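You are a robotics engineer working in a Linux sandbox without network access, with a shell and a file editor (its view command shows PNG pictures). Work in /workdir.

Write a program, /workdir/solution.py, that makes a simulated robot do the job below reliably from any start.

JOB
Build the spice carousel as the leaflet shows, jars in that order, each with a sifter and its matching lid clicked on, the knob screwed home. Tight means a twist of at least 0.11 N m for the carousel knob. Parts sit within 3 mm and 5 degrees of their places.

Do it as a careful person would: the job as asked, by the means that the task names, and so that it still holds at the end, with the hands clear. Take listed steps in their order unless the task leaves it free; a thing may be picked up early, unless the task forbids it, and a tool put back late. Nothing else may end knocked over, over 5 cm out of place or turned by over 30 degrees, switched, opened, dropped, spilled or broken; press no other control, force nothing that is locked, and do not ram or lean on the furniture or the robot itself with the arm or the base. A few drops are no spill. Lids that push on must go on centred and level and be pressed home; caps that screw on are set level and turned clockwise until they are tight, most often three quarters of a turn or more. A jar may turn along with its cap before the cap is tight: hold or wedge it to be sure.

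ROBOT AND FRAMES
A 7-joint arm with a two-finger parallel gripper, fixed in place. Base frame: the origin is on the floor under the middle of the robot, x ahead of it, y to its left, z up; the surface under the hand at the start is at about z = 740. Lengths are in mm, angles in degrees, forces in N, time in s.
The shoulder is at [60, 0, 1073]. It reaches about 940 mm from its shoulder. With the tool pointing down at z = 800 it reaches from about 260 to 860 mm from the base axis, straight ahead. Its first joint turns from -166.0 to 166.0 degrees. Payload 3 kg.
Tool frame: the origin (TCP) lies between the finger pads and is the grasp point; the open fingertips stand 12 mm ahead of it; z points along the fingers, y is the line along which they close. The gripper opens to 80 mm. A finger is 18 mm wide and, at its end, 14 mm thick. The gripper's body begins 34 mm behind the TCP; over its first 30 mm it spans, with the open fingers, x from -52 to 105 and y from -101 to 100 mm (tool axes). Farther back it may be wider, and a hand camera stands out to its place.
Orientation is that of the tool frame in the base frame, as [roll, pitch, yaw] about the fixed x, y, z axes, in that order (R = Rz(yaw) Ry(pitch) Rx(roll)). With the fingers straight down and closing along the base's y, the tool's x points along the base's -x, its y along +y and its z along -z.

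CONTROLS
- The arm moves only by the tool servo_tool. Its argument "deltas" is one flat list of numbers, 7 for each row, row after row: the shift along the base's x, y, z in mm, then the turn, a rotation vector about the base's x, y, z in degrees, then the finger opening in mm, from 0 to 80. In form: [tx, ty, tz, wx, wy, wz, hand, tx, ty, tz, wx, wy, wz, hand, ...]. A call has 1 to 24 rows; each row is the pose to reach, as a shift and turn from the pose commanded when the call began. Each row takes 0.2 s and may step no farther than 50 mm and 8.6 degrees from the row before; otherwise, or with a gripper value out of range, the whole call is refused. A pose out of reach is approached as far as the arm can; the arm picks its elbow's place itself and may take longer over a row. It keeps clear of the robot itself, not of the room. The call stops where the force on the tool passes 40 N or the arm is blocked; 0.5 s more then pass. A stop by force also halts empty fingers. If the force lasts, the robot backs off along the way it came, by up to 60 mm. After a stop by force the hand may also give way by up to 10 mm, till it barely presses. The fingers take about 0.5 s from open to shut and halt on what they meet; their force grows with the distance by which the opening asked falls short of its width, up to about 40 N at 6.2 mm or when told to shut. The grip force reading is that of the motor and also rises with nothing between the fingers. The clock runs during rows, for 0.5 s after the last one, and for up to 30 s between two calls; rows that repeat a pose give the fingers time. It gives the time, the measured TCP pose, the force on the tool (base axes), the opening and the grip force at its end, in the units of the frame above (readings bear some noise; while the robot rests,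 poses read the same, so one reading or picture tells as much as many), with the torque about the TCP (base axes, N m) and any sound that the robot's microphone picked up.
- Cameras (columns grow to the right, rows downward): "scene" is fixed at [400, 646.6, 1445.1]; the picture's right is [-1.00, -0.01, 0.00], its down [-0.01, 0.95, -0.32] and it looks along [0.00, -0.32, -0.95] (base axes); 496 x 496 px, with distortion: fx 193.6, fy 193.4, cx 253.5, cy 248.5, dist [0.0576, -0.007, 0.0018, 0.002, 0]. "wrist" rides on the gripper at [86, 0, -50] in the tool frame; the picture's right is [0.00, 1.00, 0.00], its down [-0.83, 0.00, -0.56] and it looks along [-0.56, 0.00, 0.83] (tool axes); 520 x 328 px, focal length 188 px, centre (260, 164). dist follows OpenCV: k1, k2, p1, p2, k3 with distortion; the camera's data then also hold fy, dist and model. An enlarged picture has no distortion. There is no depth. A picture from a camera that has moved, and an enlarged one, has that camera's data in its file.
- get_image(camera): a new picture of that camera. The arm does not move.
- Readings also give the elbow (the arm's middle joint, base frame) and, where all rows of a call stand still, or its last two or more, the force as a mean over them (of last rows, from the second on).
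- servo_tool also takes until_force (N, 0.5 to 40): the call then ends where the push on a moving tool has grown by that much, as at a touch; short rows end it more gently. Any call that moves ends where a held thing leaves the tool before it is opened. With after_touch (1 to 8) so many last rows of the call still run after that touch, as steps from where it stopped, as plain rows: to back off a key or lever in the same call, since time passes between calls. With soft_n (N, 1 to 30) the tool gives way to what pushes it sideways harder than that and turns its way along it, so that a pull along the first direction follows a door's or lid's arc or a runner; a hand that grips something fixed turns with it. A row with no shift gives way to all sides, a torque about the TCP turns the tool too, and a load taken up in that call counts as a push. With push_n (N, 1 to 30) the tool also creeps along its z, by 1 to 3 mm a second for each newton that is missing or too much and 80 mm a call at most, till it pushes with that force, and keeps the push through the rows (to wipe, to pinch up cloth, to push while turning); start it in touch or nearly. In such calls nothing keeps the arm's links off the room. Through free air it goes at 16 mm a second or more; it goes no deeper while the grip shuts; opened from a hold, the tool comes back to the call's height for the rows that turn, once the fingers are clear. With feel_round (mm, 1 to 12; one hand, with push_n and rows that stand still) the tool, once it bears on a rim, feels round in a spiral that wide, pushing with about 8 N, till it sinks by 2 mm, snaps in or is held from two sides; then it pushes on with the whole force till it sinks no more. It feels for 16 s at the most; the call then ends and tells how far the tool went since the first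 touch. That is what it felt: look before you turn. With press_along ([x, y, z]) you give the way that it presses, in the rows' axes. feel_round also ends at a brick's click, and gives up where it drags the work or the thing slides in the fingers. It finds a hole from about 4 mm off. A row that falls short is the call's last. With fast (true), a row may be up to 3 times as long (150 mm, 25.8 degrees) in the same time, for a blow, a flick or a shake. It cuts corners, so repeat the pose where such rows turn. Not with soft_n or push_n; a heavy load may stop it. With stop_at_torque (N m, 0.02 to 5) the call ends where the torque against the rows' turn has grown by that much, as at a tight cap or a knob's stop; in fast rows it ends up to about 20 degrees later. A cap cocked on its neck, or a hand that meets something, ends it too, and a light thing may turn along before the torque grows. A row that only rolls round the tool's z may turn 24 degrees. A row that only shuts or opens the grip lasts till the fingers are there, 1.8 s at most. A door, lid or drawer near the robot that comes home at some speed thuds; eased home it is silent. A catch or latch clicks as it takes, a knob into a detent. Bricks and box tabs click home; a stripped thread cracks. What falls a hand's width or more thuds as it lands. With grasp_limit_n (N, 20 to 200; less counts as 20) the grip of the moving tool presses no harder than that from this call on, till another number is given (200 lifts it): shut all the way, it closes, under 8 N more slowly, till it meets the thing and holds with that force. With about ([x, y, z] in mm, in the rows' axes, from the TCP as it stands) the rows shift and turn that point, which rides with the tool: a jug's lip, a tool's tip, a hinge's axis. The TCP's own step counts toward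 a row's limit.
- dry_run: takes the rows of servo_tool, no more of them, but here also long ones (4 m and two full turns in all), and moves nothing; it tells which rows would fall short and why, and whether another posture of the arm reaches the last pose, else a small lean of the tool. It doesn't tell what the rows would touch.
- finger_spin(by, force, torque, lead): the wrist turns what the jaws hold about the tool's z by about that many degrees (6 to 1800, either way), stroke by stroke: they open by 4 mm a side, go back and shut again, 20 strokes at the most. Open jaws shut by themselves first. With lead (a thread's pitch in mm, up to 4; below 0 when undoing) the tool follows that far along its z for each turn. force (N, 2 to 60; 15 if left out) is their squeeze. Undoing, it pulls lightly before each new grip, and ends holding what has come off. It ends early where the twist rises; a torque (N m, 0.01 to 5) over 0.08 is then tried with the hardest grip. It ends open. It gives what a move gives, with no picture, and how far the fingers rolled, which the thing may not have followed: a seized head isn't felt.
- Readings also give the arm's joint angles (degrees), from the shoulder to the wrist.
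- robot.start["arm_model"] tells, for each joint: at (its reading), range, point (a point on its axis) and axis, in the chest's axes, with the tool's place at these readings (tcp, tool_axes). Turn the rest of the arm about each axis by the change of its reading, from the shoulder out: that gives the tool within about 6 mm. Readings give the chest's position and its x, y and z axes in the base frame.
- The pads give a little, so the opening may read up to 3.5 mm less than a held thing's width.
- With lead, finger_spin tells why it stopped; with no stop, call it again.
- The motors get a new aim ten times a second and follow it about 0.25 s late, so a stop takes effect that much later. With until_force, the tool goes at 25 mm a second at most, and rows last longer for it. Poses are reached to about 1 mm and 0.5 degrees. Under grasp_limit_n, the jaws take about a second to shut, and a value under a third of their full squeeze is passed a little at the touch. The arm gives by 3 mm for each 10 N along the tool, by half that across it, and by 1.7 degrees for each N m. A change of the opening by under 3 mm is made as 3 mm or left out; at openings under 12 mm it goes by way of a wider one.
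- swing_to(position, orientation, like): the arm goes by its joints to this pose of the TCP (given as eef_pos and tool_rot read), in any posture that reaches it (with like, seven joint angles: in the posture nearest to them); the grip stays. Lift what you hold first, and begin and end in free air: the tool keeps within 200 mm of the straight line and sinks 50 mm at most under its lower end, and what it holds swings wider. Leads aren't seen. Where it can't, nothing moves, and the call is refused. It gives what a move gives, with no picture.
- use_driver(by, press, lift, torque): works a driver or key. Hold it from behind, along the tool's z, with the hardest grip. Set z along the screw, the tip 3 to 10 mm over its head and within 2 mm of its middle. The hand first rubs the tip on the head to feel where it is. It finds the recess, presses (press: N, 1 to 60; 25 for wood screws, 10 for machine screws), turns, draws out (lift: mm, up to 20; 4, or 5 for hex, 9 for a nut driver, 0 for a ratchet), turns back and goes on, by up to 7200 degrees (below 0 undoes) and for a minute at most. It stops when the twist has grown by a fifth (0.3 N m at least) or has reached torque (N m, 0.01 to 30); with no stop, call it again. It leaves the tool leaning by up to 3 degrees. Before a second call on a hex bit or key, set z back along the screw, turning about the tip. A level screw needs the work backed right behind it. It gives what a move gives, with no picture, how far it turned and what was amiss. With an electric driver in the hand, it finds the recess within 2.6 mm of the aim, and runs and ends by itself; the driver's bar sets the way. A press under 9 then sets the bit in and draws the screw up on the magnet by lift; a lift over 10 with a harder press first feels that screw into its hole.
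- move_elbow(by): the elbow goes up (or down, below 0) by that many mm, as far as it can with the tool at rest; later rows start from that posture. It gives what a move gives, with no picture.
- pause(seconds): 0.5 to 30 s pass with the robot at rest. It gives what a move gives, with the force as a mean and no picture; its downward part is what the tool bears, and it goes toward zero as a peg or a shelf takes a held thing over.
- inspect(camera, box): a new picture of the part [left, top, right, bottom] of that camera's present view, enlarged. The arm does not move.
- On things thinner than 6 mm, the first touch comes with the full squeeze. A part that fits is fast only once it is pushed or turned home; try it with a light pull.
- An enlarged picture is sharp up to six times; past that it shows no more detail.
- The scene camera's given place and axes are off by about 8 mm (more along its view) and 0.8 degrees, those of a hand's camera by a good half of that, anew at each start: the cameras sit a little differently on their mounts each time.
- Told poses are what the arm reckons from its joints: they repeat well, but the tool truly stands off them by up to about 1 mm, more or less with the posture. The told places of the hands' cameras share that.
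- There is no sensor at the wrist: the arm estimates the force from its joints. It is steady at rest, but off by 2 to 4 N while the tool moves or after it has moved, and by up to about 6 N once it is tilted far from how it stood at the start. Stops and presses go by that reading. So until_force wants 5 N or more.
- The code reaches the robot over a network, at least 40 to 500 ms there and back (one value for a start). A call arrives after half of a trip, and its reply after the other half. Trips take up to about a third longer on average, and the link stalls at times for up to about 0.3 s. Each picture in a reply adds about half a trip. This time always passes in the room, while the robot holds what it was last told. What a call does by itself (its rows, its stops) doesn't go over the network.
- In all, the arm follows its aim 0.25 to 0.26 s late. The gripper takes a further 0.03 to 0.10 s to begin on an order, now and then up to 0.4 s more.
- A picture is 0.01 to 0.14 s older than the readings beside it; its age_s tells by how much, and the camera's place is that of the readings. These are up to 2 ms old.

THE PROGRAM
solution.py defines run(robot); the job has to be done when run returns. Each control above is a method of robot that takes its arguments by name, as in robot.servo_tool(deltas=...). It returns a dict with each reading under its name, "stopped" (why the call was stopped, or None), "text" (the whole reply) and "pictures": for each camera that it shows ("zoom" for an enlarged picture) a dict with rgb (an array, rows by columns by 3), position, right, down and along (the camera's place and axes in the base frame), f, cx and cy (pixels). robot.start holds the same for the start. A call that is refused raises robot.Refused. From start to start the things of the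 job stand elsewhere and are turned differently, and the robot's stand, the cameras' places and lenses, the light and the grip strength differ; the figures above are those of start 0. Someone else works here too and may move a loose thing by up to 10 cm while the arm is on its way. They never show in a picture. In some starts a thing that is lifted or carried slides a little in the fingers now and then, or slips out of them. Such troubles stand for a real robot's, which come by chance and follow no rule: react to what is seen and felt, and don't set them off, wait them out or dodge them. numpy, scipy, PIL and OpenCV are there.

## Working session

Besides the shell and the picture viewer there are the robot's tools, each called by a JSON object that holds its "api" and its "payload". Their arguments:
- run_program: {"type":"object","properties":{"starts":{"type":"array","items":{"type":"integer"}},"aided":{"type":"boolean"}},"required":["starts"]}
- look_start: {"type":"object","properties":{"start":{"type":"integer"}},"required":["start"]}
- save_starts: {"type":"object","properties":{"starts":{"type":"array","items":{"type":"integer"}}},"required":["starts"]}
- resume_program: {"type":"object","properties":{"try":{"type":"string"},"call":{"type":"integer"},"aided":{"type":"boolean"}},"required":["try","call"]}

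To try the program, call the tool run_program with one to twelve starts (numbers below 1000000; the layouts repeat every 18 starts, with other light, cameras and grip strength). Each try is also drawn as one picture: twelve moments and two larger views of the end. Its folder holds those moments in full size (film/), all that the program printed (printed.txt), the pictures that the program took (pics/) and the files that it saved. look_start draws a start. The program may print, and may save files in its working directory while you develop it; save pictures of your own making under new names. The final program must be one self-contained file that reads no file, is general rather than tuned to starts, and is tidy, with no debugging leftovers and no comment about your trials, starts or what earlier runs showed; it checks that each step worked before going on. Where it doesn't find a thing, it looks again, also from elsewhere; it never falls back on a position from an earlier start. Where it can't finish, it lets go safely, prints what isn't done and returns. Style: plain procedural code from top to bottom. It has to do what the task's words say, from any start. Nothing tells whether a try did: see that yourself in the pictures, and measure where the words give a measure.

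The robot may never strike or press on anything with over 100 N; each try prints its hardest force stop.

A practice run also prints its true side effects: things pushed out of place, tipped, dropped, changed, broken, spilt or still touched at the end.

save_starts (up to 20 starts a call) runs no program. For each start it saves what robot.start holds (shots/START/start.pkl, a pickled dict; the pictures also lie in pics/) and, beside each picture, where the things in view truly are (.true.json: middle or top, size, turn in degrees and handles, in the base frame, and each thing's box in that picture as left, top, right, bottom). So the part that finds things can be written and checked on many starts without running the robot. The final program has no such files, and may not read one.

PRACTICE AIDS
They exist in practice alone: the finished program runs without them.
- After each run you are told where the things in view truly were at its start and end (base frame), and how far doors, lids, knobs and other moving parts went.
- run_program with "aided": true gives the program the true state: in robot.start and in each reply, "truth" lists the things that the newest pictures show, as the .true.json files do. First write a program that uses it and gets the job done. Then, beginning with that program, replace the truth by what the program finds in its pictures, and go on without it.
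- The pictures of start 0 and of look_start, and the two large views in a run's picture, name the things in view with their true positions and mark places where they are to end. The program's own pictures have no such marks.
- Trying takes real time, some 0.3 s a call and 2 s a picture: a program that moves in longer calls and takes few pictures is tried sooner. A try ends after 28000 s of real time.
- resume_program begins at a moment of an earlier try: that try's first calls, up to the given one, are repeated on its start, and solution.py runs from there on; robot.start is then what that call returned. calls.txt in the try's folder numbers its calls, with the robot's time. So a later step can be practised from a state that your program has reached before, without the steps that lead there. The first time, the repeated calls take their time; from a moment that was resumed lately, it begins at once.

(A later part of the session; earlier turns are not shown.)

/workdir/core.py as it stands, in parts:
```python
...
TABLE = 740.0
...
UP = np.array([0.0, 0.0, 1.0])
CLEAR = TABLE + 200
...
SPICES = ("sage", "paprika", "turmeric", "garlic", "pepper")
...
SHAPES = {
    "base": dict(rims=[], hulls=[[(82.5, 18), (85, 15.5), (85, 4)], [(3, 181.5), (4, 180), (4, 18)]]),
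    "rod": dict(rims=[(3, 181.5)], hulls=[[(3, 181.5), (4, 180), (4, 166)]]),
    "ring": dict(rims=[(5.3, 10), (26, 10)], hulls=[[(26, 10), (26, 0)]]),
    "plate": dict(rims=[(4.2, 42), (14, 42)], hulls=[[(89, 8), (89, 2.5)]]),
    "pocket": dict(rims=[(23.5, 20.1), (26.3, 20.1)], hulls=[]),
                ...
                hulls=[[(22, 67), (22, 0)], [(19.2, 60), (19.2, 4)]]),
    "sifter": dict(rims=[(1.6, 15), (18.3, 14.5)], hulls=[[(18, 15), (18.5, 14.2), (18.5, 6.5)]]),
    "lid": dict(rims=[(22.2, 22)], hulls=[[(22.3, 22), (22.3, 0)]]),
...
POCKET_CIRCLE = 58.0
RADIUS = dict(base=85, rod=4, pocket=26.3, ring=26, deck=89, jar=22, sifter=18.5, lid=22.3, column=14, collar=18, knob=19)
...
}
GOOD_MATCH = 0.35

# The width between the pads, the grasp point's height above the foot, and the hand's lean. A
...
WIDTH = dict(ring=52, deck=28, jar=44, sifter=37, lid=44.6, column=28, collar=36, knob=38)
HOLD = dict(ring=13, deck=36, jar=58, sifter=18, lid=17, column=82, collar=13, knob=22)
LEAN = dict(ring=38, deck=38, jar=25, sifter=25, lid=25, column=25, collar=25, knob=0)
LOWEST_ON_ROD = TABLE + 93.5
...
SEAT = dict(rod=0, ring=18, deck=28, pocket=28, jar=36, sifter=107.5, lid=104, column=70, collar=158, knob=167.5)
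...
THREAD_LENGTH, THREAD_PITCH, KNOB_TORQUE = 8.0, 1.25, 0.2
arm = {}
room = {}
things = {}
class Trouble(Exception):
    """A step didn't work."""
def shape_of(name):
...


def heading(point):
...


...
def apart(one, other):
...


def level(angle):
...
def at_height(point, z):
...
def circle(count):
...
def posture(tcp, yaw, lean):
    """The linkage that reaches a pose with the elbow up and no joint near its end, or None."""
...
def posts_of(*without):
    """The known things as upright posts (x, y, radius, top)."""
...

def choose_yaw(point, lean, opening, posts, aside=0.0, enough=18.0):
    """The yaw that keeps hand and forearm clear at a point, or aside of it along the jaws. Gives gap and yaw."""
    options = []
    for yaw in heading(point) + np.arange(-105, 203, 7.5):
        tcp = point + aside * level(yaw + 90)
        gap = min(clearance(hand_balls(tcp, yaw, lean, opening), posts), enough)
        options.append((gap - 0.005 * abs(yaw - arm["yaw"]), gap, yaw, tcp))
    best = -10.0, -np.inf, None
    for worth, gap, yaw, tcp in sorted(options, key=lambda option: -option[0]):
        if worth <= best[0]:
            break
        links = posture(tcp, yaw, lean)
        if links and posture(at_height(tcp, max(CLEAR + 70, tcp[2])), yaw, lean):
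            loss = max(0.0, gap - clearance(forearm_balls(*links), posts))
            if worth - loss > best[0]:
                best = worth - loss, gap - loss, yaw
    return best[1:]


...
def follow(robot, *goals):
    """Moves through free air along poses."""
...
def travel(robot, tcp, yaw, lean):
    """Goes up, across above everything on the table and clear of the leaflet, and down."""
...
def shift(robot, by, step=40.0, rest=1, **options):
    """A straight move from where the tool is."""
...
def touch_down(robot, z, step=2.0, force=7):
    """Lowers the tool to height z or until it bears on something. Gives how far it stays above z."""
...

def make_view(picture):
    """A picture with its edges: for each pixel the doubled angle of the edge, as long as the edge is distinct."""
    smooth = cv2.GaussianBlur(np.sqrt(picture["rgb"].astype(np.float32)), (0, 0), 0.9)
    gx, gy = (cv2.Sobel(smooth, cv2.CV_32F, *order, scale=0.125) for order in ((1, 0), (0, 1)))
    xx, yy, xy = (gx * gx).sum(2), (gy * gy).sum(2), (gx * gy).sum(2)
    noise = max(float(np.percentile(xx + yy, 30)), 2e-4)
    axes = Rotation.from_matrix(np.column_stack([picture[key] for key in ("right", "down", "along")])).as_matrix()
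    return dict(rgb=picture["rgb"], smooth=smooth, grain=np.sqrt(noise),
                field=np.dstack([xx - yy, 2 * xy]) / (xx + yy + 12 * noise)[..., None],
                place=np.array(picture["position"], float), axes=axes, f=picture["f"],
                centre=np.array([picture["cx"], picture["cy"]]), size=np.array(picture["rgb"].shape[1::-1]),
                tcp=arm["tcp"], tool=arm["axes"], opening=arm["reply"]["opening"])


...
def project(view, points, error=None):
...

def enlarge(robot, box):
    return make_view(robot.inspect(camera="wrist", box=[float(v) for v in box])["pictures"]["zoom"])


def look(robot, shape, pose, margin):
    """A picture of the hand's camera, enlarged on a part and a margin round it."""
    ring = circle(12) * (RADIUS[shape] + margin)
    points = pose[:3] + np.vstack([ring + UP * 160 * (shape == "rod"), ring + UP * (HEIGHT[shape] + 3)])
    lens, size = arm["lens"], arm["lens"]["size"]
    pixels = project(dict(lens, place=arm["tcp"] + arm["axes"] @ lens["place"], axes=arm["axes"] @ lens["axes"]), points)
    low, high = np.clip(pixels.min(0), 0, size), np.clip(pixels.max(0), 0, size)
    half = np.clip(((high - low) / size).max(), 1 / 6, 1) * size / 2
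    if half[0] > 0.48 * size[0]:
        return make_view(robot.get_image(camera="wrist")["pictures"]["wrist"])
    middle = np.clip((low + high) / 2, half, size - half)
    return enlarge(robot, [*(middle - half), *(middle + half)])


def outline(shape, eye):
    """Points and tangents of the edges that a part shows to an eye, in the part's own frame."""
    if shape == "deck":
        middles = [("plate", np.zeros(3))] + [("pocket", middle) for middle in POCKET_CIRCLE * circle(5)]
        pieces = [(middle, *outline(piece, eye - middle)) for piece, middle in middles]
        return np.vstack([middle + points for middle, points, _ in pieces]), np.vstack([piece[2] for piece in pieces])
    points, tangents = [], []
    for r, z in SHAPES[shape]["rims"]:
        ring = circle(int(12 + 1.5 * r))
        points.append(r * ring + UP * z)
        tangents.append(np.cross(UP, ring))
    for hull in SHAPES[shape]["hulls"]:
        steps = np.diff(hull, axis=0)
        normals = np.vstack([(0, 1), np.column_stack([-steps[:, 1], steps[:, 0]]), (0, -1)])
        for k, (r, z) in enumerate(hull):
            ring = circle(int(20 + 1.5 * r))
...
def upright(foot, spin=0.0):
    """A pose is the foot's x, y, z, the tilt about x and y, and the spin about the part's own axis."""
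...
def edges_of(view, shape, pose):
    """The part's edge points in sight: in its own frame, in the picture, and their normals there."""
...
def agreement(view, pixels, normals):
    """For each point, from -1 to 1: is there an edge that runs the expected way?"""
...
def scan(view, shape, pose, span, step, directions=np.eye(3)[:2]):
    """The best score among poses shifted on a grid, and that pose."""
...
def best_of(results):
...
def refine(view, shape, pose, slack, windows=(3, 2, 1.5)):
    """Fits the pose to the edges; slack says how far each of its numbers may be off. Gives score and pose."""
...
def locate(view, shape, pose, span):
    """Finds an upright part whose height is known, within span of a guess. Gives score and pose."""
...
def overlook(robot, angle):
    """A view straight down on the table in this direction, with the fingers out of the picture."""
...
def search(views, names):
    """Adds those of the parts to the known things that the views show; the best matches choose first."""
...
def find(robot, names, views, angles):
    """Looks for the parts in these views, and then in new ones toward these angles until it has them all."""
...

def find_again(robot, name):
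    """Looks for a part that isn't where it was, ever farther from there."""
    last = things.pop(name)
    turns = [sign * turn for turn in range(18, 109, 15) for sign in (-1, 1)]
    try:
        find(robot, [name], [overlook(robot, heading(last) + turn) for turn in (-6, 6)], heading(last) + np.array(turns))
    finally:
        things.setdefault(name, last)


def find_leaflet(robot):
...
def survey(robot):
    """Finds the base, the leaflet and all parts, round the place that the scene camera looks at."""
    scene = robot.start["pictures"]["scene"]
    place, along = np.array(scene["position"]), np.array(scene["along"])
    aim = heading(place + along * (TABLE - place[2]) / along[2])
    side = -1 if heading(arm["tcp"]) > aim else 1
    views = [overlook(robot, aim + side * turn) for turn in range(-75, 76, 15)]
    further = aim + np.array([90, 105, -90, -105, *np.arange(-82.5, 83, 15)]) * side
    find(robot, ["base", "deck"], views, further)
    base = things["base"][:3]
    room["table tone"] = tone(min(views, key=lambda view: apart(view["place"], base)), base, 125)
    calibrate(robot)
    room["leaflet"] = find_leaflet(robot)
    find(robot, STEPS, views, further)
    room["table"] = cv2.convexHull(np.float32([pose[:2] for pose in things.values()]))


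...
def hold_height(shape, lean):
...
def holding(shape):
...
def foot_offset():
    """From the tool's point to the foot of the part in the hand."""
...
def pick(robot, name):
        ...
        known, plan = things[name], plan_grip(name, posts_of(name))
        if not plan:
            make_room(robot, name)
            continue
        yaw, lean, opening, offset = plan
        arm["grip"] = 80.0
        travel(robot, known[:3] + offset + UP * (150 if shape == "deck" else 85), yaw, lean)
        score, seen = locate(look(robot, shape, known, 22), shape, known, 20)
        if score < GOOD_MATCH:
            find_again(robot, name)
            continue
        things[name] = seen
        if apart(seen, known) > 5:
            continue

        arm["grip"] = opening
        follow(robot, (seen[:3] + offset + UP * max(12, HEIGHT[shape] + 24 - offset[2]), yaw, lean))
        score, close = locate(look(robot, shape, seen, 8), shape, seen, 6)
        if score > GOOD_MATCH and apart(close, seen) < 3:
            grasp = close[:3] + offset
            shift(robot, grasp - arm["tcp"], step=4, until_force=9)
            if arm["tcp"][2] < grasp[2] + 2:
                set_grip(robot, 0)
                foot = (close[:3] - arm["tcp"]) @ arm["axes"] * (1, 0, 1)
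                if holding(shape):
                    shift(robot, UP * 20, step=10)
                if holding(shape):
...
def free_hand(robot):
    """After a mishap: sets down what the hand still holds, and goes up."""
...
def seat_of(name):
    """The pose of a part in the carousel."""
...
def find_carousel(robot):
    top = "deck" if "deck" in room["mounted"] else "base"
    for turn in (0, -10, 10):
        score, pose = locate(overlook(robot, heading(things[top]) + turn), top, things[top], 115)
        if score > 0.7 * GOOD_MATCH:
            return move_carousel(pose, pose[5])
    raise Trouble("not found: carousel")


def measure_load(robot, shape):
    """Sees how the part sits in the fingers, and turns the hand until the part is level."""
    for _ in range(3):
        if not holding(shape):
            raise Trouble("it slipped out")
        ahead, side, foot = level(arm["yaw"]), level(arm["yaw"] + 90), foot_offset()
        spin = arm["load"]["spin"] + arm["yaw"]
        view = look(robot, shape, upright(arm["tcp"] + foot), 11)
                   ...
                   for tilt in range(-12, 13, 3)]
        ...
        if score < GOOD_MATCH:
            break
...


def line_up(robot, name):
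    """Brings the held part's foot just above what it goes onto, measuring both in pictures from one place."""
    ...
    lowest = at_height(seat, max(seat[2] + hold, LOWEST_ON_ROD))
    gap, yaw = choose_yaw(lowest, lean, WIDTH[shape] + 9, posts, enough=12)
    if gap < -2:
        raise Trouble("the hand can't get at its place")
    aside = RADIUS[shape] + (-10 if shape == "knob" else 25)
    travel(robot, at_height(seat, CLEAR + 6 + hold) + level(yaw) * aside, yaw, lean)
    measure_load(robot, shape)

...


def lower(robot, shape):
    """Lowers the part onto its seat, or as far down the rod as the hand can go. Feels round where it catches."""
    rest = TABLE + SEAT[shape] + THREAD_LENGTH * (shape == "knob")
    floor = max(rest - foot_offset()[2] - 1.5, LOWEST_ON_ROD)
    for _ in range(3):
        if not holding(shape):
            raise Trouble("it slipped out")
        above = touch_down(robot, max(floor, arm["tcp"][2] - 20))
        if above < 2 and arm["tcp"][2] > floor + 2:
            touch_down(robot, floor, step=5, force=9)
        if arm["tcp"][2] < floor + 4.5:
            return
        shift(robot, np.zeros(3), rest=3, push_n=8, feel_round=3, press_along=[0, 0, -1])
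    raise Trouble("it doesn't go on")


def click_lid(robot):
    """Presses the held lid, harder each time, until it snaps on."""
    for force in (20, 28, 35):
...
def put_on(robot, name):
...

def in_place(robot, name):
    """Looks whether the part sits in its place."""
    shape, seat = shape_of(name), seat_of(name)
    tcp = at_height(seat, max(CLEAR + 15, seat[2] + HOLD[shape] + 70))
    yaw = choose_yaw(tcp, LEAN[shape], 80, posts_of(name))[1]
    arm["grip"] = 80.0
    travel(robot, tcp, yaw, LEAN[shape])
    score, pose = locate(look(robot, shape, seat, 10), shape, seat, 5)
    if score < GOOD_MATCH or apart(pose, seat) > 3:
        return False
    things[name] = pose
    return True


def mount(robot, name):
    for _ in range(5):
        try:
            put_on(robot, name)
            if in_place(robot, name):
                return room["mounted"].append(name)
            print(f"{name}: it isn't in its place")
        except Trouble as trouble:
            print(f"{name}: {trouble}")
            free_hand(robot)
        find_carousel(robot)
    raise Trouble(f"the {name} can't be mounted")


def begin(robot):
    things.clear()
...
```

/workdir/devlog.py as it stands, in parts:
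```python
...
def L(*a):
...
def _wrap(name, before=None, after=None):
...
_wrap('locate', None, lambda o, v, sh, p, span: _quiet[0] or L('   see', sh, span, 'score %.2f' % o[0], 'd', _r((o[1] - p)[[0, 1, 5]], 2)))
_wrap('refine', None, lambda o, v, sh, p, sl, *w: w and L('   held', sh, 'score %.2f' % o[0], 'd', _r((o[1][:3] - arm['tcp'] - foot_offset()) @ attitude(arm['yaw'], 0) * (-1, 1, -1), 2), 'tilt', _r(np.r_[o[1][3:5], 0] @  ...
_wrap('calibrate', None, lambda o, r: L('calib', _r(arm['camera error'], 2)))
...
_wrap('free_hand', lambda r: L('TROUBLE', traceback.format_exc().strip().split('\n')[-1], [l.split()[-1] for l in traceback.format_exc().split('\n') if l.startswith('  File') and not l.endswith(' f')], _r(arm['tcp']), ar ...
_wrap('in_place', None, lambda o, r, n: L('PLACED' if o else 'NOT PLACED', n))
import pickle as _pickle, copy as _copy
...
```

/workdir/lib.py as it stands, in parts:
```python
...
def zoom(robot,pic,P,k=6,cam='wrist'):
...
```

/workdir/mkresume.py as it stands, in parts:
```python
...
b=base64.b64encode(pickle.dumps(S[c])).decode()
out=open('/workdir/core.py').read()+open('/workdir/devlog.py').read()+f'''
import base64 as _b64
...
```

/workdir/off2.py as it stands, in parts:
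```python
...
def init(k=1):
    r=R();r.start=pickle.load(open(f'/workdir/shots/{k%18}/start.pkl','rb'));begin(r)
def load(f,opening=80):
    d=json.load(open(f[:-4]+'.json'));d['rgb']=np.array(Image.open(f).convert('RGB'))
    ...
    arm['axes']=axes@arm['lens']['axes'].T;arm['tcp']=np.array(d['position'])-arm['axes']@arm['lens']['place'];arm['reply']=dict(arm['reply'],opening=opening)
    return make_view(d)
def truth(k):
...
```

```bash
cd /workdir && cat > h1.py <<'E'
exec(open('/workdir/off2.py').read())
def held_cases(runs):
    out=[]
    for run_ in runs:
        calls=[l.split() for l in open(run_+'/calls.txt') if l[0].isdigit()]
        ins=[int(c[0]) for c in calls if c[-1]=='inspect']
        pics=sorted(glob.glob(run_+'/pics/*zoom.png'),key=lambda f:int(f.split('/')[-1].split('_')[0]))
        pic=dict(zip(ins,pics)); prev=''
        for l in open(run_+'/log.txt'):
            m=re.search(r'calib (\[.*\])',l)
            if m: err=np.array(eval(m[1]))
            m=re.search(r'c(\d+) +held (\w+) score ([\d.]+) d (\[.*?\]) tilt (\[.*\])',l)
            if m and 'held' not in prev and int(m[1]) in pic: out.append((run_,pic[int(m[1])],m[2],err,float(m[3]),m[4],m[5]))
            prev=l
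    return out
def setup(case):
    run_,f,shape,err=case[:4]
    init(int(run_.split('start')[-1])); arm['camera error']=err
    view=load(f,WIDTH[shape]-1.5)
    ax=arm['axes']; arm['yaw']=np.degrees(np.arctan2(-ax[0,1],ax[1,1]))
    return view,-UP*hold_height(shape,LEAN[shape])
def reblur(view,s):
    smooth = cv2.GaussianBlur(np.sqrt(view["rgb"].astype(np.float32)), (0, 0), s)
    gx, gy = (cv2.Sobel(smooth, cv2.CV_32F, *order, scale=0.125) for order in ((1, 0), (0, 1)))
    xx, yy, xy = (gx * gx).sum(2), (gy * gy).sum(2), (gx * gy).sum(2)
    noise = max(float(np.percentile(xx + yy, 30)), 2e-4*(0.9/s)**4)
    return dict(view,smooth=smooth,grain=np.sqrt(noise),field=np.dstack([xx - yy, 2 * xy]) / (xx + yy + 12 * noise)[..., None])
if __name__=='__main__':
    cases=[c for c in held_cases(sorted(glob.glob('runs/04[01]_start*'))) if c[2] in('sifter','jar','knob')]
    for c in cases:
        view0,foot=setup(c); shape=c[2]
        ahead,side=level(arm['yaw']),level(arm['yaw']+90)
        line=f"{c[1][5:]:32s} {shape:6s} {c[4]:.2f} px/mm {view0['f']/np.linalg.norm(view0['place']-arm['tcp']):.1f}"
        for s in (0.9,1.8):
            view=reblur(view0,s)
            guesses=[np.r_[arm["tcp"] + Rotation.from_rotvec(tilt * side, degrees=True).apply(foot), tilt * side[:2], 0] for tilt in range(-12, 13, 3)]
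            pose = best_of(scan(view, shape, guess, 9, 0.45, np.array([ahead, UP])) for guess in guesses)[1]
            score, pose = refine(view, shape, pose, [5, 5, 3, 3, 3, 0], (5, 3, 2, 1.5))
            d=(pose[:3]-arm['tcp']-foot)
            line+=f" | {score:.2f} {d@ahead:5.1f} {d@side:4.1f} {d[2]:5.1f} t{pose[3:5]@side[:2]:5.1f}"
        print(line)
E
OMP_NUM_THREADS=1 python h1.py
```

```text
040_start36/pics/134_zoom.png    jar    0.53 px/mm 3.9 | 0.53   0.5 -0.3  -0.3 t -0.0 | 0.53   0.7 -0.4  -0.5 t -0.1
040_start36/pics/155_zoom.png    jar    0.60 px/mm 3.8 | 0.61   0.2  0.3  -0.4 t -0.4 | 0.62   0.1  0.2  -0.3 t -0.4
040_start36/pics/192_zoom.png    jar    0.59 px/mm 3.8 | 0.57   1.3 -0.3  -0.9 t -0.4 | 0.62   1.4 -0.3  -0.9 t -0.6
040_start39/pics/116_zoom.png    jar    0.59 px/mm 3.8 | 0.59  -0.1  0.8   0.4 t -0.0 | 0.64  -0.1  0.7   0.3 t  0.0
040_start39/pics/137_zoom.png    jar    0.61 px/mm 3.9 | 0.63  -0.9  0.2   0.3 t  0.1 | 0.68  -0.8  0.3   0.2 t  0.0
040_start39/pics/160_zoom.png    jar    0.63 px/mm 3.8 | 0.61   0.3  0.2   0.7 t -0.8 | 0.65   0.3  0.3   0.8 t -1.0
040_start39/pics/182_zoom.png    jar    0.58 px/mm 3.8 | 0.56   0.2  0.1   0.0 t -0.5 | 0.53   0.4  0.0  -0.2 t -0.4
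040_start39/pics/204_zoom.png    jar    0.53 px/mm 3.8 | 0.35   3.3 -0.9  -2.5 t -1.7 | 0.45   3.6 -0.8  -2.6 t -1.8
040_start39/pics/225_zoom.png    sifter 0.32 px/mm 5.3 | 0.38   6.3  0.8  -8.4 t  4.1 | 0.70   0.6  1.5  -2.1 t -0.3
040_start39/pics/244_zoom.png    sifter 0.70 px/mm 5.2 | 0.68   0.1  0.6  -0.8 t  0.4 | 0.69  -0.0  0.6  -0.6 t  0.5
040_start39/pics/264_zoom.png    sifter 0.35 px/mm 5.2 | 0.62  -1.0  0.7  -0.1 t  2.2 | 0.64  -1.3  0.8   0.2 t  3.0
040_start39/pics/284_zoom.png    sifter 0.68 px/mm 5.3 | 0.45   6.5  0.6  -7.8 t  8.2 | 0.71   0.1  1.0  -1.1 t  1.6
040_start39/pics/305_zoom.png    sifter 0.69 px/mm 5.2 | 0.67  -0.2  1.0  -1.7 t  1.1 | 0.69  -0.3  1.0  -1.7 t  1.4
040_start39/pics/326_zoom.png    sifter 0.72 px/mm 5.1 | 0.71  -0.3  1.1  -1.2 t  0.4 | 0.73  -0.7  1.1  -0.8 t  1.6
040_start39/pics/360_zoom.png    sifter 0.58 px/mm 5.2 | 0.62   1.2  0.6  -1.7 t -1.2 | 0.67   1.1  0.6  -1.7 t -0.6
040_start39/pics/546_zoom.png    knob   0.89 px/mm 4.4 | 0.83   1.3  0.7  -0.6 t -0.8 | 0.80  -0.3  0.5  -0.1 t  1.9
040_start50/pics/121_zoom.png    jar    0.47 px/mm 3.7 | 0.44   0.6 -0.2  -0.8 t -0.2 | 0.46   0.7 -0.3  -0.8 t -0.2
040_start50/pics/144_zoom.png    jar    0.56 px/mm 3.7 | 0.54   1.5  0.3  -1.1 t -0.8 | 0.56   1.5  0.3  -1.0 t -1.0
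040_start50/pics/165_zoom.png    jar    0.54 px/mm 3.7 | 0.54   1.3  0.3  -1.1 t -0.3 | 0.57   1.3  0.4  -1.1 t -0.4
040_start50/pics/187_zoom.png    jar    0.45 px/mm 3.7 | 0.43   1.9 -0.0  -1.0 t -0.4 | 0.43   1.8 -0.2  -1.0 t -0.3
040_start50/pics/210_zoom.png    jar    0.50 px/mm 3.7 | 0.52   1.4  0.6  -0.4 t -0.5 | 0.54   1.5  0.4  -0.3 t -0.7
040_start50/pics/230_zoom.png    sifter 0.74 px/mm 5.3 | 0.71   1.1  0.1  -2.1 t  2.5 | 0.72   0.7  0.0  -1.5 t  3.7
040_start50/pics/254_zoom.png    sifter 0.77 px/mm 5.3 | 0.78  -0.3  0.8  -2.0 t -0.1 | 0.82  -0.4  0.8  -1.7 t  0.1
040_start50/pics/274_zoom.png    sifter 0.39 px/mm 5.3 | 0.68   1.7  0.7  -1.5 t  0.1 | 0.73   1.5  0.8  -1.4 t  0.5
040_start50/pics/317_zoom.png    sifter 0.76 px/mm 5.3 | 0.72   2.5  0.6  -1.5 t  0.5 | 0.78   2.5  0.5  -1.4 t  0.1
040_start50/pics/337_zoom.png    sifter 0.77 px/mm 5.3 | 0.74   0.9  0.4  -0.7 t  0.8 | 0.76   0.8  0.4  -0.6 t  0.8
040_start50/pics/545_zoom.png    knob   0.78 px/mm 4.4 | 0.81   2.2  0.4  -1.2 t -0.5 | 0.74   1.6  0.0  -1.2 t  0.5
040_start50/pics/569_zoom.png    knob   0.94 px/mm 4.4 | 0.95  -0.1  0.6  -0.9 t  2.8 | 0.92  -0.4  0.6  -0.9 t  3.5
041_start36/pics/127_zoom.png    jar    0.27 px/mm 3.8 | 0.41   3.7  0.7  -1.6 t -1.9 | 0.45   3.9  0.7  -1.8 t -1.9
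```

```bash
cd /workdir && cp core.py core_v1.py && python - <<'E'
s=open('core.py').read()
def rep(a,b,n=1):
    global s
    assert s.count(a)==n,(a,s.count(a))
    s=s.replace(a,b)
rep('''def choose_yaw(point, lean, opening, posts, aside=0.0, enough=18.0):
    """The yaw that keeps hand and forearm clear at a point, or aside of it along the jaws. Gives gap and yaw."""''',
'''def choose_yaw(point, lean, opening, posts, aside=0.0, beyond=0.0, enough=18.0):
    """The yaw that keeps hand and forearm clear at a point, or aside of it along the jaws. Gives gap and yaw.

    The arm must also reach high above that place, and high above a place that far beyond it.
    """''')
rep('''        links = posture(tcp, yaw, lean)
        if links and posture(at_height(tcp, max(CLEAR + 70, tcp[2])), yaw, lean):
''','''        links, high = posture(tcp, yaw, lean), at_height(tcp, max(CLEAR + 70, tcp[2]))
        if links and all(posture(high + far * level(yaw), yaw, lean) for far in {0.0, beyond}):
''')
rep('''    gap, yaw = choose_yaw(lowest, lean, WIDTH[shape] + 9, posts, enough=12)
    if gap < -2:
        raise Trouble("the hand can't get at its place")
    aside = RADIUS[shape] + (-10 if shape == "knob" else 25)
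    travel(robot, at_height(seat, CLEAR + 6 + hold) + level(yaw) * aside, yaw, lean)
''','''    beyond = RADIUS[shape] + (-10 if shape == "knob" else 25)
    gap, yaw = choose_yaw(lowest, lean, WIDTH[shape] + 9, posts, beyond=beyond, enough=12)
    if gap < -2:
        raise Trouble("the hand can't get at its place")
    travel(robot, at_height(seat, CLEAR + 6 + hold) + level(yaw) * beyond, yaw, lean)
''')
rep('''def make_view(picture):
    """A picture with its edges: for each pixel the doubled angle of the edge, as long as the edge is distinct."""
    smooth = cv2.GaussianBlur(np.sqrt(picture["rgb"].astype(np.float32)), (0, 0), 0.9)
''','''def make_view(picture, distance=np.inf):
    """A picture with its edges: for each pixel the doubled angle of the edge, as long as the edge is distinct."""
    blur = np.clip(0.45 * picture["f"] / distance, 0.9, 1.8)
    smooth = cv2.GaussianBlur(np.sqrt(picture["rgb"].astype(np.float32)), (0, 0), blur)
''')
rep("noise = max(float(np.percentile(xx + yy, 30)), 2e-4)","noise = max(float(np.percentile(xx + yy, 30)), 1.6e-4 / blur ** 2)")
rep('''def enlarge(robot, box):
    return make_view(robot.inspect(camera="wrist", box=[float(v) for v in box])["pictures"]["zoom"])
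''','''def enlarge(robot, box, distance=np.inf):
    return make_view(robot.inspect(camera="wrist", box=[float(v) for v in box])["pictures"]["zoom"], distance)
''')
rep('''    pixels = project(dict(lens, place=arm["tcp"] + arm["axes"] @ lens["place"], axes=arm["axes"] @ lens["axes"]), points)
''','''    eye = arm["tcp"] + arm["axes"] @ lens["place"]
    pixels = project(dict(lens, place=eye, axes=arm["axes"] @ lens["axes"]), points)
''')
rep("    return enlarge(robot, [*(middle - half), *(middle + half)])","    return enlarge(robot, [*(middle - half), *(middle + half)], np.linalg.norm(points.mean(0) - eye))")
a=s.index('def measure_load'); b=s.index('def line_up')
s=s[:a]+'''def fit_load(view, shape):
    """The held part's score and pose in a view. Of poses that fit alike, the level one nearest the expected wins."""
    ahead, side, foot = level(arm["yaw"]), level(arm["yaw"] + 90), foot_offset()
    fits = []
    for tilt, play in [(0, 0)] + [(tilt, 3) for tilt in range(-12, 13, 3)]:
        guess = np.r_[arm["tcp"] + Rotation.from_rotvec(tilt * side, degrees=True).apply(foot),
                      tilt * side[:2], arm["load"]["spin"] + arm["yaw"]]
        for span in (2, 9):
            pose = scan(view, shape, guess, span, 0.4, np.array([ahead, UP]))[1]
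            score, pose = refine(view, shape, pose, [5, 5, 3, play, play, 3 * (shape == "deck")], (5, 3, 2, 1.5))
            fits.append((score - 0.02 * play - 0.006 * np.linalg.norm(pose[:3] - guess[:3]), score, pose))
    return best_of(fits)[1:]


def measure_load(robot, shape):
    """Sees how the part sits in the fingers, and turns the hand until the part is level."""
    for _ in range(3):
        if not holding(shape):
            raise Trouble("it slipped out")
        score, pose = fit_load(look(robot, shape, upright(arm["tcp"] + foot_offset()), 11), shape)
        tilt = pose[3:5] @ level(arm["yaw"] + 90)[:2]
        if score < FAIR_MATCH:
            break
        arm["load"]["foot"] = (pose[:3] - arm["tcp"]) @ arm["axes"]
        if abs(tilt) < (4 if shape in ("sifter", "knob") else 2):
            return
        if shape == "knob":
            break
        arm["load"]["lean"] = arm["lean"] - tilt
        follow(robot, (arm["tcp"], arm["yaw"], arm["load"]["lean"]))
    raise Trouble("it sits badly in the fingers")


'''+s[b:]
rep("GOOD_MATCH = 0.35\n","# The share of a part's edges that must show: where it is searched for, and where it is expected.\nGOOD_MATCH, FAIR_MATCH = 0.35, 0.27\n")
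open('core.py','w').write(s)
E
sed -i 's/def load(f,opening=80):/def load(f,opening=80,distance=np.inf):/; s/return make_view(d)/return make_view(d,distance)/' off2.py
cat > h2.py <<'E'
exec(open('/workdir/h1.py').read().split("if __name__")[0])
rng=np.random.default_rng(int(sys.argv[1]))
cases=held_cases(sorted(glob.glob('runs/04[01]_start*')))
if len(sys.argv)>2: cases=[c for c in cases if c[2] in sys.argv[2:]]
res={}
for c in cases:
    shape=c[2]
    init(int(c[0].split('start')[-1])); arm['camera error']=c[3]
    view=load(c[1],WIDTH[shape]-1.5,100); ax=arm['axes']; arm['yaw']=np.degrees(np.arctan2(-ax[0,1],ax[1,1]))
    foot=-UP*hold_height(shape,LEAN[shape]); ahead,side=level(arm['yaw']),level(arm['yaw']+90)
    arm['load']=dict(foot=foot@ax,spin=0)
    if shape=='deck': continue
    t=time.time(); score,pose=fit_load(view,shape); t=time.time()-t
    d=pose[:3]-arm['tcp']-foot
    line=f"{c[1][9:]:28s} {shape:6s} {score:.2f} {d@ahead:5.1f} {d@side:4.1f} {d[2]:5.1f} t{pose[3:5]@side[:2]:5.1f}"
    # pretend that it slid and turned
    th=rng.uniform(-9,9); sl=rng.uniform(-3,3)*ahead-rng.uniform(0,7)*UP
    Rm=Rotation.from_rotvec(th*side,degrees=True).as_matrix()
    v2=dict(view,place=arm['tcp']+sl+Rm@(view['place']-arm['tcp']),axes=Rm@view['axes'],tcp=arm['tcp']+sl,tool=Rm@ax)
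    s2,p2=fit_load(v2,shape); e=p2[:3]-(arm['tcp']+sl+Rm@(pose[:3]-arm['tcp']))
    line+=f" | th {th:4.1f} {s2:.2f} err {e@ahead:4.1f} {e[2]:4.1f} t{p2[3:5]@side[:2]-th:5.1f}"
    if score<.5 or np.linalg.norm(d)>2.3 or abs(pose[3:5]@side[:2])>0 or np.linalg.norm(e)>1.3 or abs(p2[3:5]@side[:2]-th)>2: print(line)
print(len(cases),t)
E
OMP_NUM_THREADS=1 python h2.py 0
```

```text
start36/pics/063_zoom.png    ring   0.90   0.3 -0.4  -0.4 t  0.0 | th  2.5 0.86 err  0.3 -0.7 t -2.5
start39/pics/064_zoom.png    ring   0.89   0.2  0.6   0.4 t  0.0 | th  6.4 0.86 err  0.7 -2.2 t -6.4
start39/pics/160_zoom.png    jar    0.65   0.3  0.3   0.8 t -1.0 | th -6.8 0.65 err -0.1 -0.2 t -0.6
start39/pics/182_zoom.png    jar    0.58   0.3  0.1  -0.1 t -0.5 | th  2.1 0.56 err  0.5 -0.4 t -0.7
start39/pics/225_zoom.png    sifter 0.72   0.4  0.8  -1.5 t -0.4 | th  3.4 0.72 err  0.0 -0.0 t -0.5
start39/pics/264_zoom.png    sifter 0.71  -2.3  0.7   1.2 t  5.4 | th -0.3 0.71 err -0.2  0.2 t  5.7
start39/pics/284_zoom.png    sifter 0.67   0.8  0.9  -1.8 t  0.0 | th -2.6 0.68 err -1.1  1.1 t  2.6
start39/pics/305_zoom.png    sifter 0.71   0.2  0.8  -2.2 t  0.0 | th  1.7 0.71 err  0.6 -0.7 t -1.7
start39/pics/326_zoom.png    sifter 0.74  -0.1  0.9  -1.4 t  0.0 | th  7.0 0.74 err -0.6  0.8 t  2.2
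start43/pics/088_zoom.png    ring   0.93   1.1  0.4  -1.7 t  0.0 | th  8.1 0.86 err  0.8 -2.4 t -8.1
start45/pics/065_zoom.png    ring   0.87   0.5  1.6  -1.8 t  0.0 | th -0.0 0.87 err  0.0 -0.0 t  0.0
start50/pics/121_zoom.png    jar    0.46   0.4  0.6  -0.7 t  0.0 | th  7.8 0.48 err  0.2 -0.1 t -0.2
start50/pics/187_zoom.png    jar    0.43   1.8  0.5  -1.3 t  0.0 | th -6.3 0.45 err  0.1  0.3 t -0.3
start50/pics/230_zoom.png    sifter 0.74   1.0  0.0  -1.9 t  2.8 | th  5.4 0.75 err  0.0 -0.1 t  2.6
start50/pics/274_zoom.png    sifter 0.71   1.7  0.7  -1.6 t  0.0 | th -8.3 0.75 err -1.3  1.1 t  4.7
start50/pics/317_zoom.png    sifter 0.78   2.5  0.5  -1.4 t  0.0 | th -8.5 0.78 err  0.0 -0.0 t -0.1
start50/pics/509_zoom.png    collar 0.81   1.4  0.6  -2.2 t  0.0 | th -1.6 0.85 err -0.3  0.5 t  1.6
start50/pics/545_zoom.png    knob   0.75   1.9  0.6  -1.3 t  0.0 | th  8.3 0.77 err  0.8 -0.3 t -1.4
start50/pics/569_zoom.png    knob   0.87   1.8  0.6  -1.6 t  0.0 | th  1.7 0.92 err -1.5  0.5 t  2.8
59 0.7302088737487793
```

```bash
cd /workdir && grep -h -B2 "since the first" runs/040_start*/log.txt | cut -c1-170; grep -h -A3 "see jar 7" runs/040_start{39,50}/log.txt | grep down | cut -c1-100; grep -h -A7 "see sifter 7" runs/040_start50/log.txt | cut -c1-190 | head -30
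```

```text
 149.6 c78      ! [621.3, 22.6, 839.1] F [0.3, 0.1, -4.0] open 27.5 ['stopped in row 24: the force on the tool changed by as much as was asked; the commanded pose now lie
 149.6 c78      down left 5.6 foot 61.3 F [0.3, 0.1, -4.0] open 27.5
 168.0 c79      ! [616.8, 25.7, 825.2] F [-0.7, 1.1, 2.4] open 26.7 ['the tool went since the first touch: [-4.9, 2.7, -0.5]']
 387.4 c215     down left 1.3 foot 107.3 F [-1.8, 0.7, 3.8] open 35.6
 449.4 c252     down left 0.9 foot 106.9 F [0.1, 1.5, 1.8] open 35.3
 482.9 c272     down left 1.0 foot 107.0 F [-1.0, -0.7, 1.2] open 34.9
 513.9 c291     down left 0.5 foot 106.5 F [-0.5, 0.4, 1.9] open 35.3
 571.7 c323     down left 0.6 foot 106.6 F [-1.3, -0.9, 3.6] open 35.6
 363.4 c203     down left 0.7 foot 106.7 F [-0.4, 0.5, 2.5] open 35.1
 394.6 c223     down left 1.2 foot 107.2 F [2.7, -0.3, 2.6] open 35.1
 426.9 c246     down left 0.9 foot 106.9 F [1.5, 0.2, 1.8] open 35.6
 484.2 c282     down left 0.8 foot 106.8 F [-0.3, -0.2, 2.4] open 35.1
 510.7 c301     down left 1.0 foot 107.0 F [0.1, 0.1, 3.4] open 35.1
 538.5 c317     see sifter 7 score 0.98 d [-0.71, 0.33, 0.0]
 543.5 c320     over turn 97 lean 24.9 F [0.4, -1.5, 0.3] open 43.9
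 546.5 c321     down left 0.2 foot 107.4 F [0.4, -0.6, 0.4] open 43.9
 547.7 c322     down left 2.1 foot 104.6 F [1.3, 0.4, 3.2] open 43.9
 550.4 c323     ! [712.8, 5.5, 861.0] F [1.3, 0.8, 3.2] open 43.9 ['heard: snap', 'stopped in row 9: the force on the tool changed by as much as was asked; the commanded pose now lies on the
 550.4 c323     down left 23.8 foot 103.4 F [1.3, 0.8, 3.2] open 43.9
 555.1 c327     see lid 5 score 0.83 d [0.65, -0.82, 0.0]
 555.1 c327  PLACED sage lid
--
 575.7 c339     see sifter 7 score 0.98 d [1.33, -2.0, 0.0]
 580.8 c342     over turn 165 lean 24.8 F [0.3, 0.2, -0.8] open 44.2
 583.8 c343     down left 0.3 foot 108.1 F [-0.1, 0.6, 0.8] open 44.2
 585.1 c344     down left 2.5 foot 105.0 F [-1.4, 1.3, 5.6] open 44.2
 587.9 c345     ! [653.7, 34.6, 860.7] F [1.3, 0.5, 4.6] open 44.2 ['heard: snap', 'stopped in row 10: the force on the tool changed by as much as was asked; the commanded pose now lies on t
 587.9 c345     down left 23.7 foot 103.7 F [1.3, 0.5, 4.6] open 44.2
 592.5 c349     elbow [-27.7, 11.8, 28.9, 131.5, -37.9, 16.9, -134.4] -> [-27.7, 11.8, 28.9, 131.5, -37.9, 16.9, -134.4] [0.0, 0.0, 0.0]
 593.6 c350     see lid 5 score 0.87 d [0.99, -1.74, 0.0]
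--
 635.8 c375     see sifter 7 score 0.73 d [2.32, -1.18, 0.0]
 641.0 c378     over turn 172 lean 24.7 F [0.4, 1.0, 0.1] open 43.9
 643.9 c379     down left 0.1 foot 107.7 F [-0.2, 0.1, -0.1] open 43.9
 645.4 c380     down left 2.2 foot 104.7 F [-1.4, 0.5, 3.7] open 43.9
 647.9 c381     ! [606.3, -13.7, 861.7] F [-1.3, -0.3, 3.4] open 43.9 ['heard: snap', 'stopped in row 8: the force on the tool changed by as much as was asked; the commanded pose now lies on
 647.9 c381     down left 24.0 foot 103.7 F [-1.3, -0.3, 3.4] open 43.9
 653.0 c385     see lid 5 score 0.90 d [1.52, 0.26, 0.0]
 653.0 c385  PLACED turmeric lid
--
 675.5 c398     see sifter 7 score 0.98 d [0.06, 0.43, 0.0]
 680.6 c401     over turn -37 lean 25.0 F [0.2, 0.1, 0.2] open 43.4
 683.6 c402     down left -0.3 foot 106.9 F [0.2, -0.8, -0.4] open 43.4
```

```bash
cd /workdir && cat > h3.py <<'E'
exec(open('/workdir/h1.py').read().split("if __name__")[0])
cases=held_cases(sorted(glob.glob('runs/04[01]_start*')))
def prep(c):
    shape=c[2]
    init(int(c[0].split('start')[-1])); arm['camera error']=c[3]
    view=load(c[1],WIDTH[shape]-1.5,100); ax=arm['axes']; arm['yaw']=np.degrees(np.arctan2(-ax[0,1],ax[1,1]))
    foot=-UP*hold_height(shape,LEAN[shape]); arm['load']=dict(foot=foot@ax,spin=0)
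    return view,foot
ims=[]
for c in [c for c in cases if c[2]=='sifter' and any(k in c[1] for k in('264','230'))]:
    view,foot=prep(c)
    pose=scan(view,'sifter',upright(arm['tcp']+foot),2,.4,np.array([level(arm['yaw']),UP]))[1]
    s,pose=refine(view,'sifter',pose,[5,5,3,0,0,0],(5,3,2,1.5))
    im=cv2.resize(view['rgb'],None,fx=2.5,fy=2.5,interpolation=cv2.INTER_CUBIC)[...,::-1].copy()
    own,px,n=edges_of(view,'sifter',pose); a=agreement(view,px,n)
    for p,g in zip(px,a): cv2.circle(im,(int(p[0]*2.5),int(p[1]*2.5)),2,(0,255,0) if g>.4 else (0,0,255),-1)
    m=px.mean(0)*2.5; ims.append(im[int(m[1])-290:int(m[1])+290,int(m[0])-290:int(m[0])+290]); print(s)
cv2.imwrite('v/a.png',np.hstack(ims))
E
OMP_NUM_THREADS=1 python h3.py
```

```text
0.6605337327800165
0.6594827151710916
```

View /workdir/v/a.png

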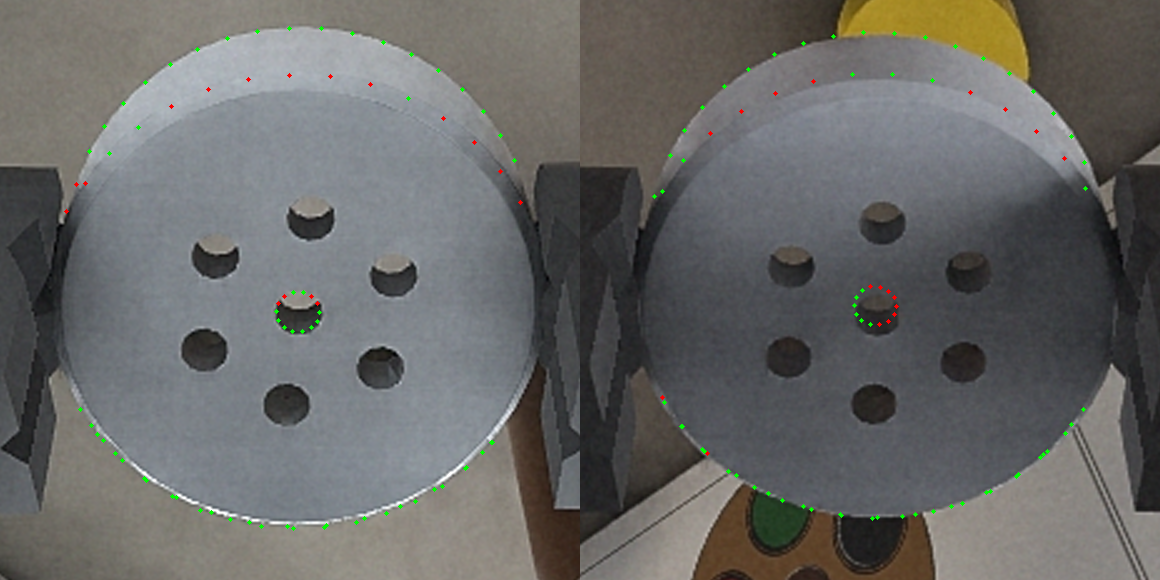

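```bash
cd /workdir && cat > h4.py <<'E'
exec(open('/workdir/h3.py').read().split("ims=[]")[0])
import copy
def gather(shape):
    out=[]
    for c in [c for c in cases if c[2]==shape]:
        view,foot=prep(c); out.append((view,foot,copy.copy(arm)))
    return out
def trial(shape,data,model,free=False):
    SHAPES[shape]=model; R=[]
    for view,foot,a in data:
        arm.update(a); ahead,side=level(arm['yaw']),level(arm['yaw']+90)
        pose=scan(view,shape,upright(arm['tcp']+foot),2.8,.4,np.array([ahead,UP]))[1]
        s,pose=refine(view,shape,pose,[5,5,3,0,0,0],(5,3,2,1.5)); d=pose[:3]-arm['tcp']-foot
        t=0
        if free: t=refine(view,shape,pose,[5,5,3,3,3,0],(5,3,2,1.5))[1][3:5]@side[:2]
        R.append((s,d@ahead,d[2],t))
    return np.array(R)
if __name__=='__main__':
    data=gather('sifter')
    mk=lambda r1,z3,z2,R_=18.5: dict(rims=[(1.6,15),(r1,15)],hulls=[[(r1,15),(R_,z3),(R_,z2)]])
    for p in [(17.7,14.2,6.5),(17.5,14,6.5),(17.5,14,7),(17.5,14,6),(17.3,13.8,6.5),(17.5,13.5,6.5),(17.7,14.2,7),(17.9,14.2,7),(17.7,13.8,7),(17.5,14,7.5)]:
        R_=trial('sifter',data,mk(*p),True); print(p,R_.mean(0).round(2),R_.std(0).round(2),R_[:,0].min().round(2))
E
OMP_NUM_THREADS=1 python h4.py
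```

```text
(17.7, 14.2, 6.5) [ 0.75  0.69 -1.33  1.31] [0.06 0.93 0.69 0.96] 0.64
(17.5, 14, 6.5) [ 0.76  0.56 -0.97  0.51] [0.06 0.94 0.68 0.96] 0.66
(17.5, 14, 7) [ 0.76  0.29 -0.65  0.87] [0.06 0.94 0.66 0.9 ] 0.65
(17.5, 14, 6) [ 0.76  0.82 -1.28  0.17] [0.06 0.94 0.67 0.99] 0.66
(17.3, 13.8, 6.5) [ 0.76  0.36 -0.58 -0.3 ] [0.05 0.93 0.63 1.01] 0.68
(17.5, 13.5, 6.5) [ 0.78  0.45 -0.69  0.37] [0.06 0.94 0.75 1.  ] 0.67
(17.7, 14.2, 7) [ 0.73  0.37 -0.97  1.54] [0.06 0.93 0.72 0.8 ] 0.63
(17.9, 14.2, 7) [ 0.7   0.45 -1.21  1.4 ] [0.05 0.92 0.76 0.84] 0.61
(17.7, 13.8, 7) [ 0.75  0.27 -0.73  1.29] [0.05 0.92 0.78 0.95] 0.66
(17.5, 14, 7.5) [ 0.75 -0.01 -0.31  1.22] [0.06 0.95 0.68 0.74] 0.64
```

```bash
cd /workdir && cat > ed.py <<'E'
class Ed:
    def __init__(s,f='core.py'): s.f=f; s.t=open(f).read()
    def rep(s,a,b,n=1):
        assert s.t.count(a)==n,(a,s.t.count(a)); s.t=s.t.replace(a,b)
    def func(s,name,new):
        a=s.t.index('def '+name+'('); b=s.t.find('\n\n\n',a)
        s.t=s.t[:a]+new.strip('\n')+(s.t[b:] if b>0 else '\n')
    def before(s,name,new):
        a=s.t.index('def '+name+'('); s.t=s.t[:a]+new.strip('\n')+'\n\n\n'+s.t[a:]
    def drop(s,name):
        a=s.t.index('def '+name+'('); b=s.t.find('\n\n\n',a); s.t=s.t[:a]+s.t[b+3:]
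    def save(s): open(s.f,'w').write(s.t)
E
python - <<'E'
from ed import Ed
e=Ed()
e.rep('''dict(rims=[(1.6, 15), (18.3, 14.5)], hulls=[[(18, 15), (18.5, 14.2), (18.5, 6.5)]])''','''dict(rims=[(1.6, 15), (17.4, 15)], hulls=[[(17.4, 15), (18.5, 13.6), (18.5, 6.5)]])''')
e.func('lower','''
def lower(robot, shape):
    """Lowers the part onto its seat, or as far down the rod as the hand can go. Feels round where it catches."""
    rest = TABLE + SEAT[shape] + THREAD_LENGTH * (shape == "knob")
    floor = max(rest - foot_offset()[2] - 1.5, LOWEST_ON_ROD)
    entered = max(floor, arm["tcp"][2] - 20)
    for _ in range(3):
        if not holding(shape):
            raise Trouble("it slipped out")
        if arm["tcp"][2] < entered + 4.5 or touch_down(robot, entered) < 4.5:
            break
        shift(robot, np.zeros(3), rest=3, push_n=8, feel_round=3, press_along=[0, 0, -1])
    else:
        raise Trouble("it doesn't go on")
    for _ in range(3):
        if arm["tcp"][2] > floor + (3 if floor > LOWEST_ON_ROD else 8):
            touch_down(robot, floor, step=5, force=9)
''')
e.rep('''        middles = [("plate", np.zeros(3))] + [("pocket", middle) for middle in POCKET_CIRCLE * circle(5)]
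''','''        middles = [("plate", np.zeros(3))]
        for spice, middle in zip(SPICES, POCKET_CIRCLE * circle(5)):
            top = shape_of((["pocket"] + [name for name in room["mounted"] if spice in name])[-1])
            middles.append((top, middle + UP * (SEAT[top] - SEAT["deck"])))
''')
e.rep('''    """Points and tangents of the edges that a part shows to an eye, in the part's own frame."""''','''    """Points and tangents of the edges that a part shows to an eye, in its own frame; the deck with its load."""''')
e.func('find_again','''
def find_again(robot, name):
    """Looks for a part that isn't where it was, ever farther from there."""
    last = things.pop(name)
    angles = sorted(room["headings"], key=lambda angle: abs(angle - heading(last)))
    try:
        find(robot, [name], [overlook(robot, heading(last) + turn) for turn in (-6, 6)], angles)
    finally:
        things.setdefault(name, last)
''')
e.rep('''    views = [overlook(robot, aim + side * turn) for turn in range(-75, 76, 15)]
''','''    room["headings"] = aim + side * np.arange(-75, 76, 15)
    views = [overlook(robot, angle) for angle in room["headings"]]
''')
e.rep("if score > 0.7 * GOOD_MATCH:","if score > FAIR_MATCH:")
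e.rep('''        if score < GOOD_MATCH:
            find_again(robot, name)''','''        if score < FAIR_MATCH:
            find_again(robot, name)''')
e.rep("if score > GOOD_MATCH and apart(close, seen) < 3:","if score > FAIR_MATCH and apart(close, seen) < 3:")
e.rep('''    if score < GOOD_MATCH:
        raise Trouble(f"the {target} isn't where it was")''','''    if score < FAIR_MATCH:
        raise Trouble(f"the {target} isn't where it was")''')
e.func('in_place','''
def in_place(robot, name):
    """Looks whether the part sits in its place, if need be once more after finding the carousel anew."""
    shape = shape_of(name)
    for lean in (LEAN[shape], 12):
        seat = seat_of(name)
        tcp = at_height(seat, max(CLEAR + 15, seat[2] + HOLD[shape] + 70))
        arm["grip"] = 80.0
        travel(robot, tcp, choose_yaw(tcp, lean, 80, posts_of(name))[1], lean)
        score, pose = locate(look(robot, shape, seat, 14), shape, seat, 9)
        if score > FAIR_MATCH and apart(pose, seat) < 8:
            things[name] = pose
            return True
        find_carousel(robot)
    return False
''')
e.func('mount','''
def mount(robot, name):
    for _ in range(5):
        try:
            put_on(robot, name)
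        except Trouble as trouble:
            print(f"{name}: {trouble}")
            free_hand(robot)
            find_carousel(robot)
            continue
        if in_place(robot, name):
            return room["mounted"].append(name)
        print(f"{name}: it isn't in its place")
    raise Trouble(f"the {name} can't be mounted")
''')
e.save()
s=open('devlog.py').read()
s=s.replace("""_wrap('refine', None, lambda o, v, sh, p, sl, *w: w and L(""","""_wrap('fit_load', None, lambda o, v, sh: L(""")
open('devlog.py','w').write(s)
E
cat core.py devlog.py > solution.py; python -m pyflakes core.py 2>/dev/null; python -c "import ast;ast.parse(open('solution.py').read())"
```

```text
(no output)
```

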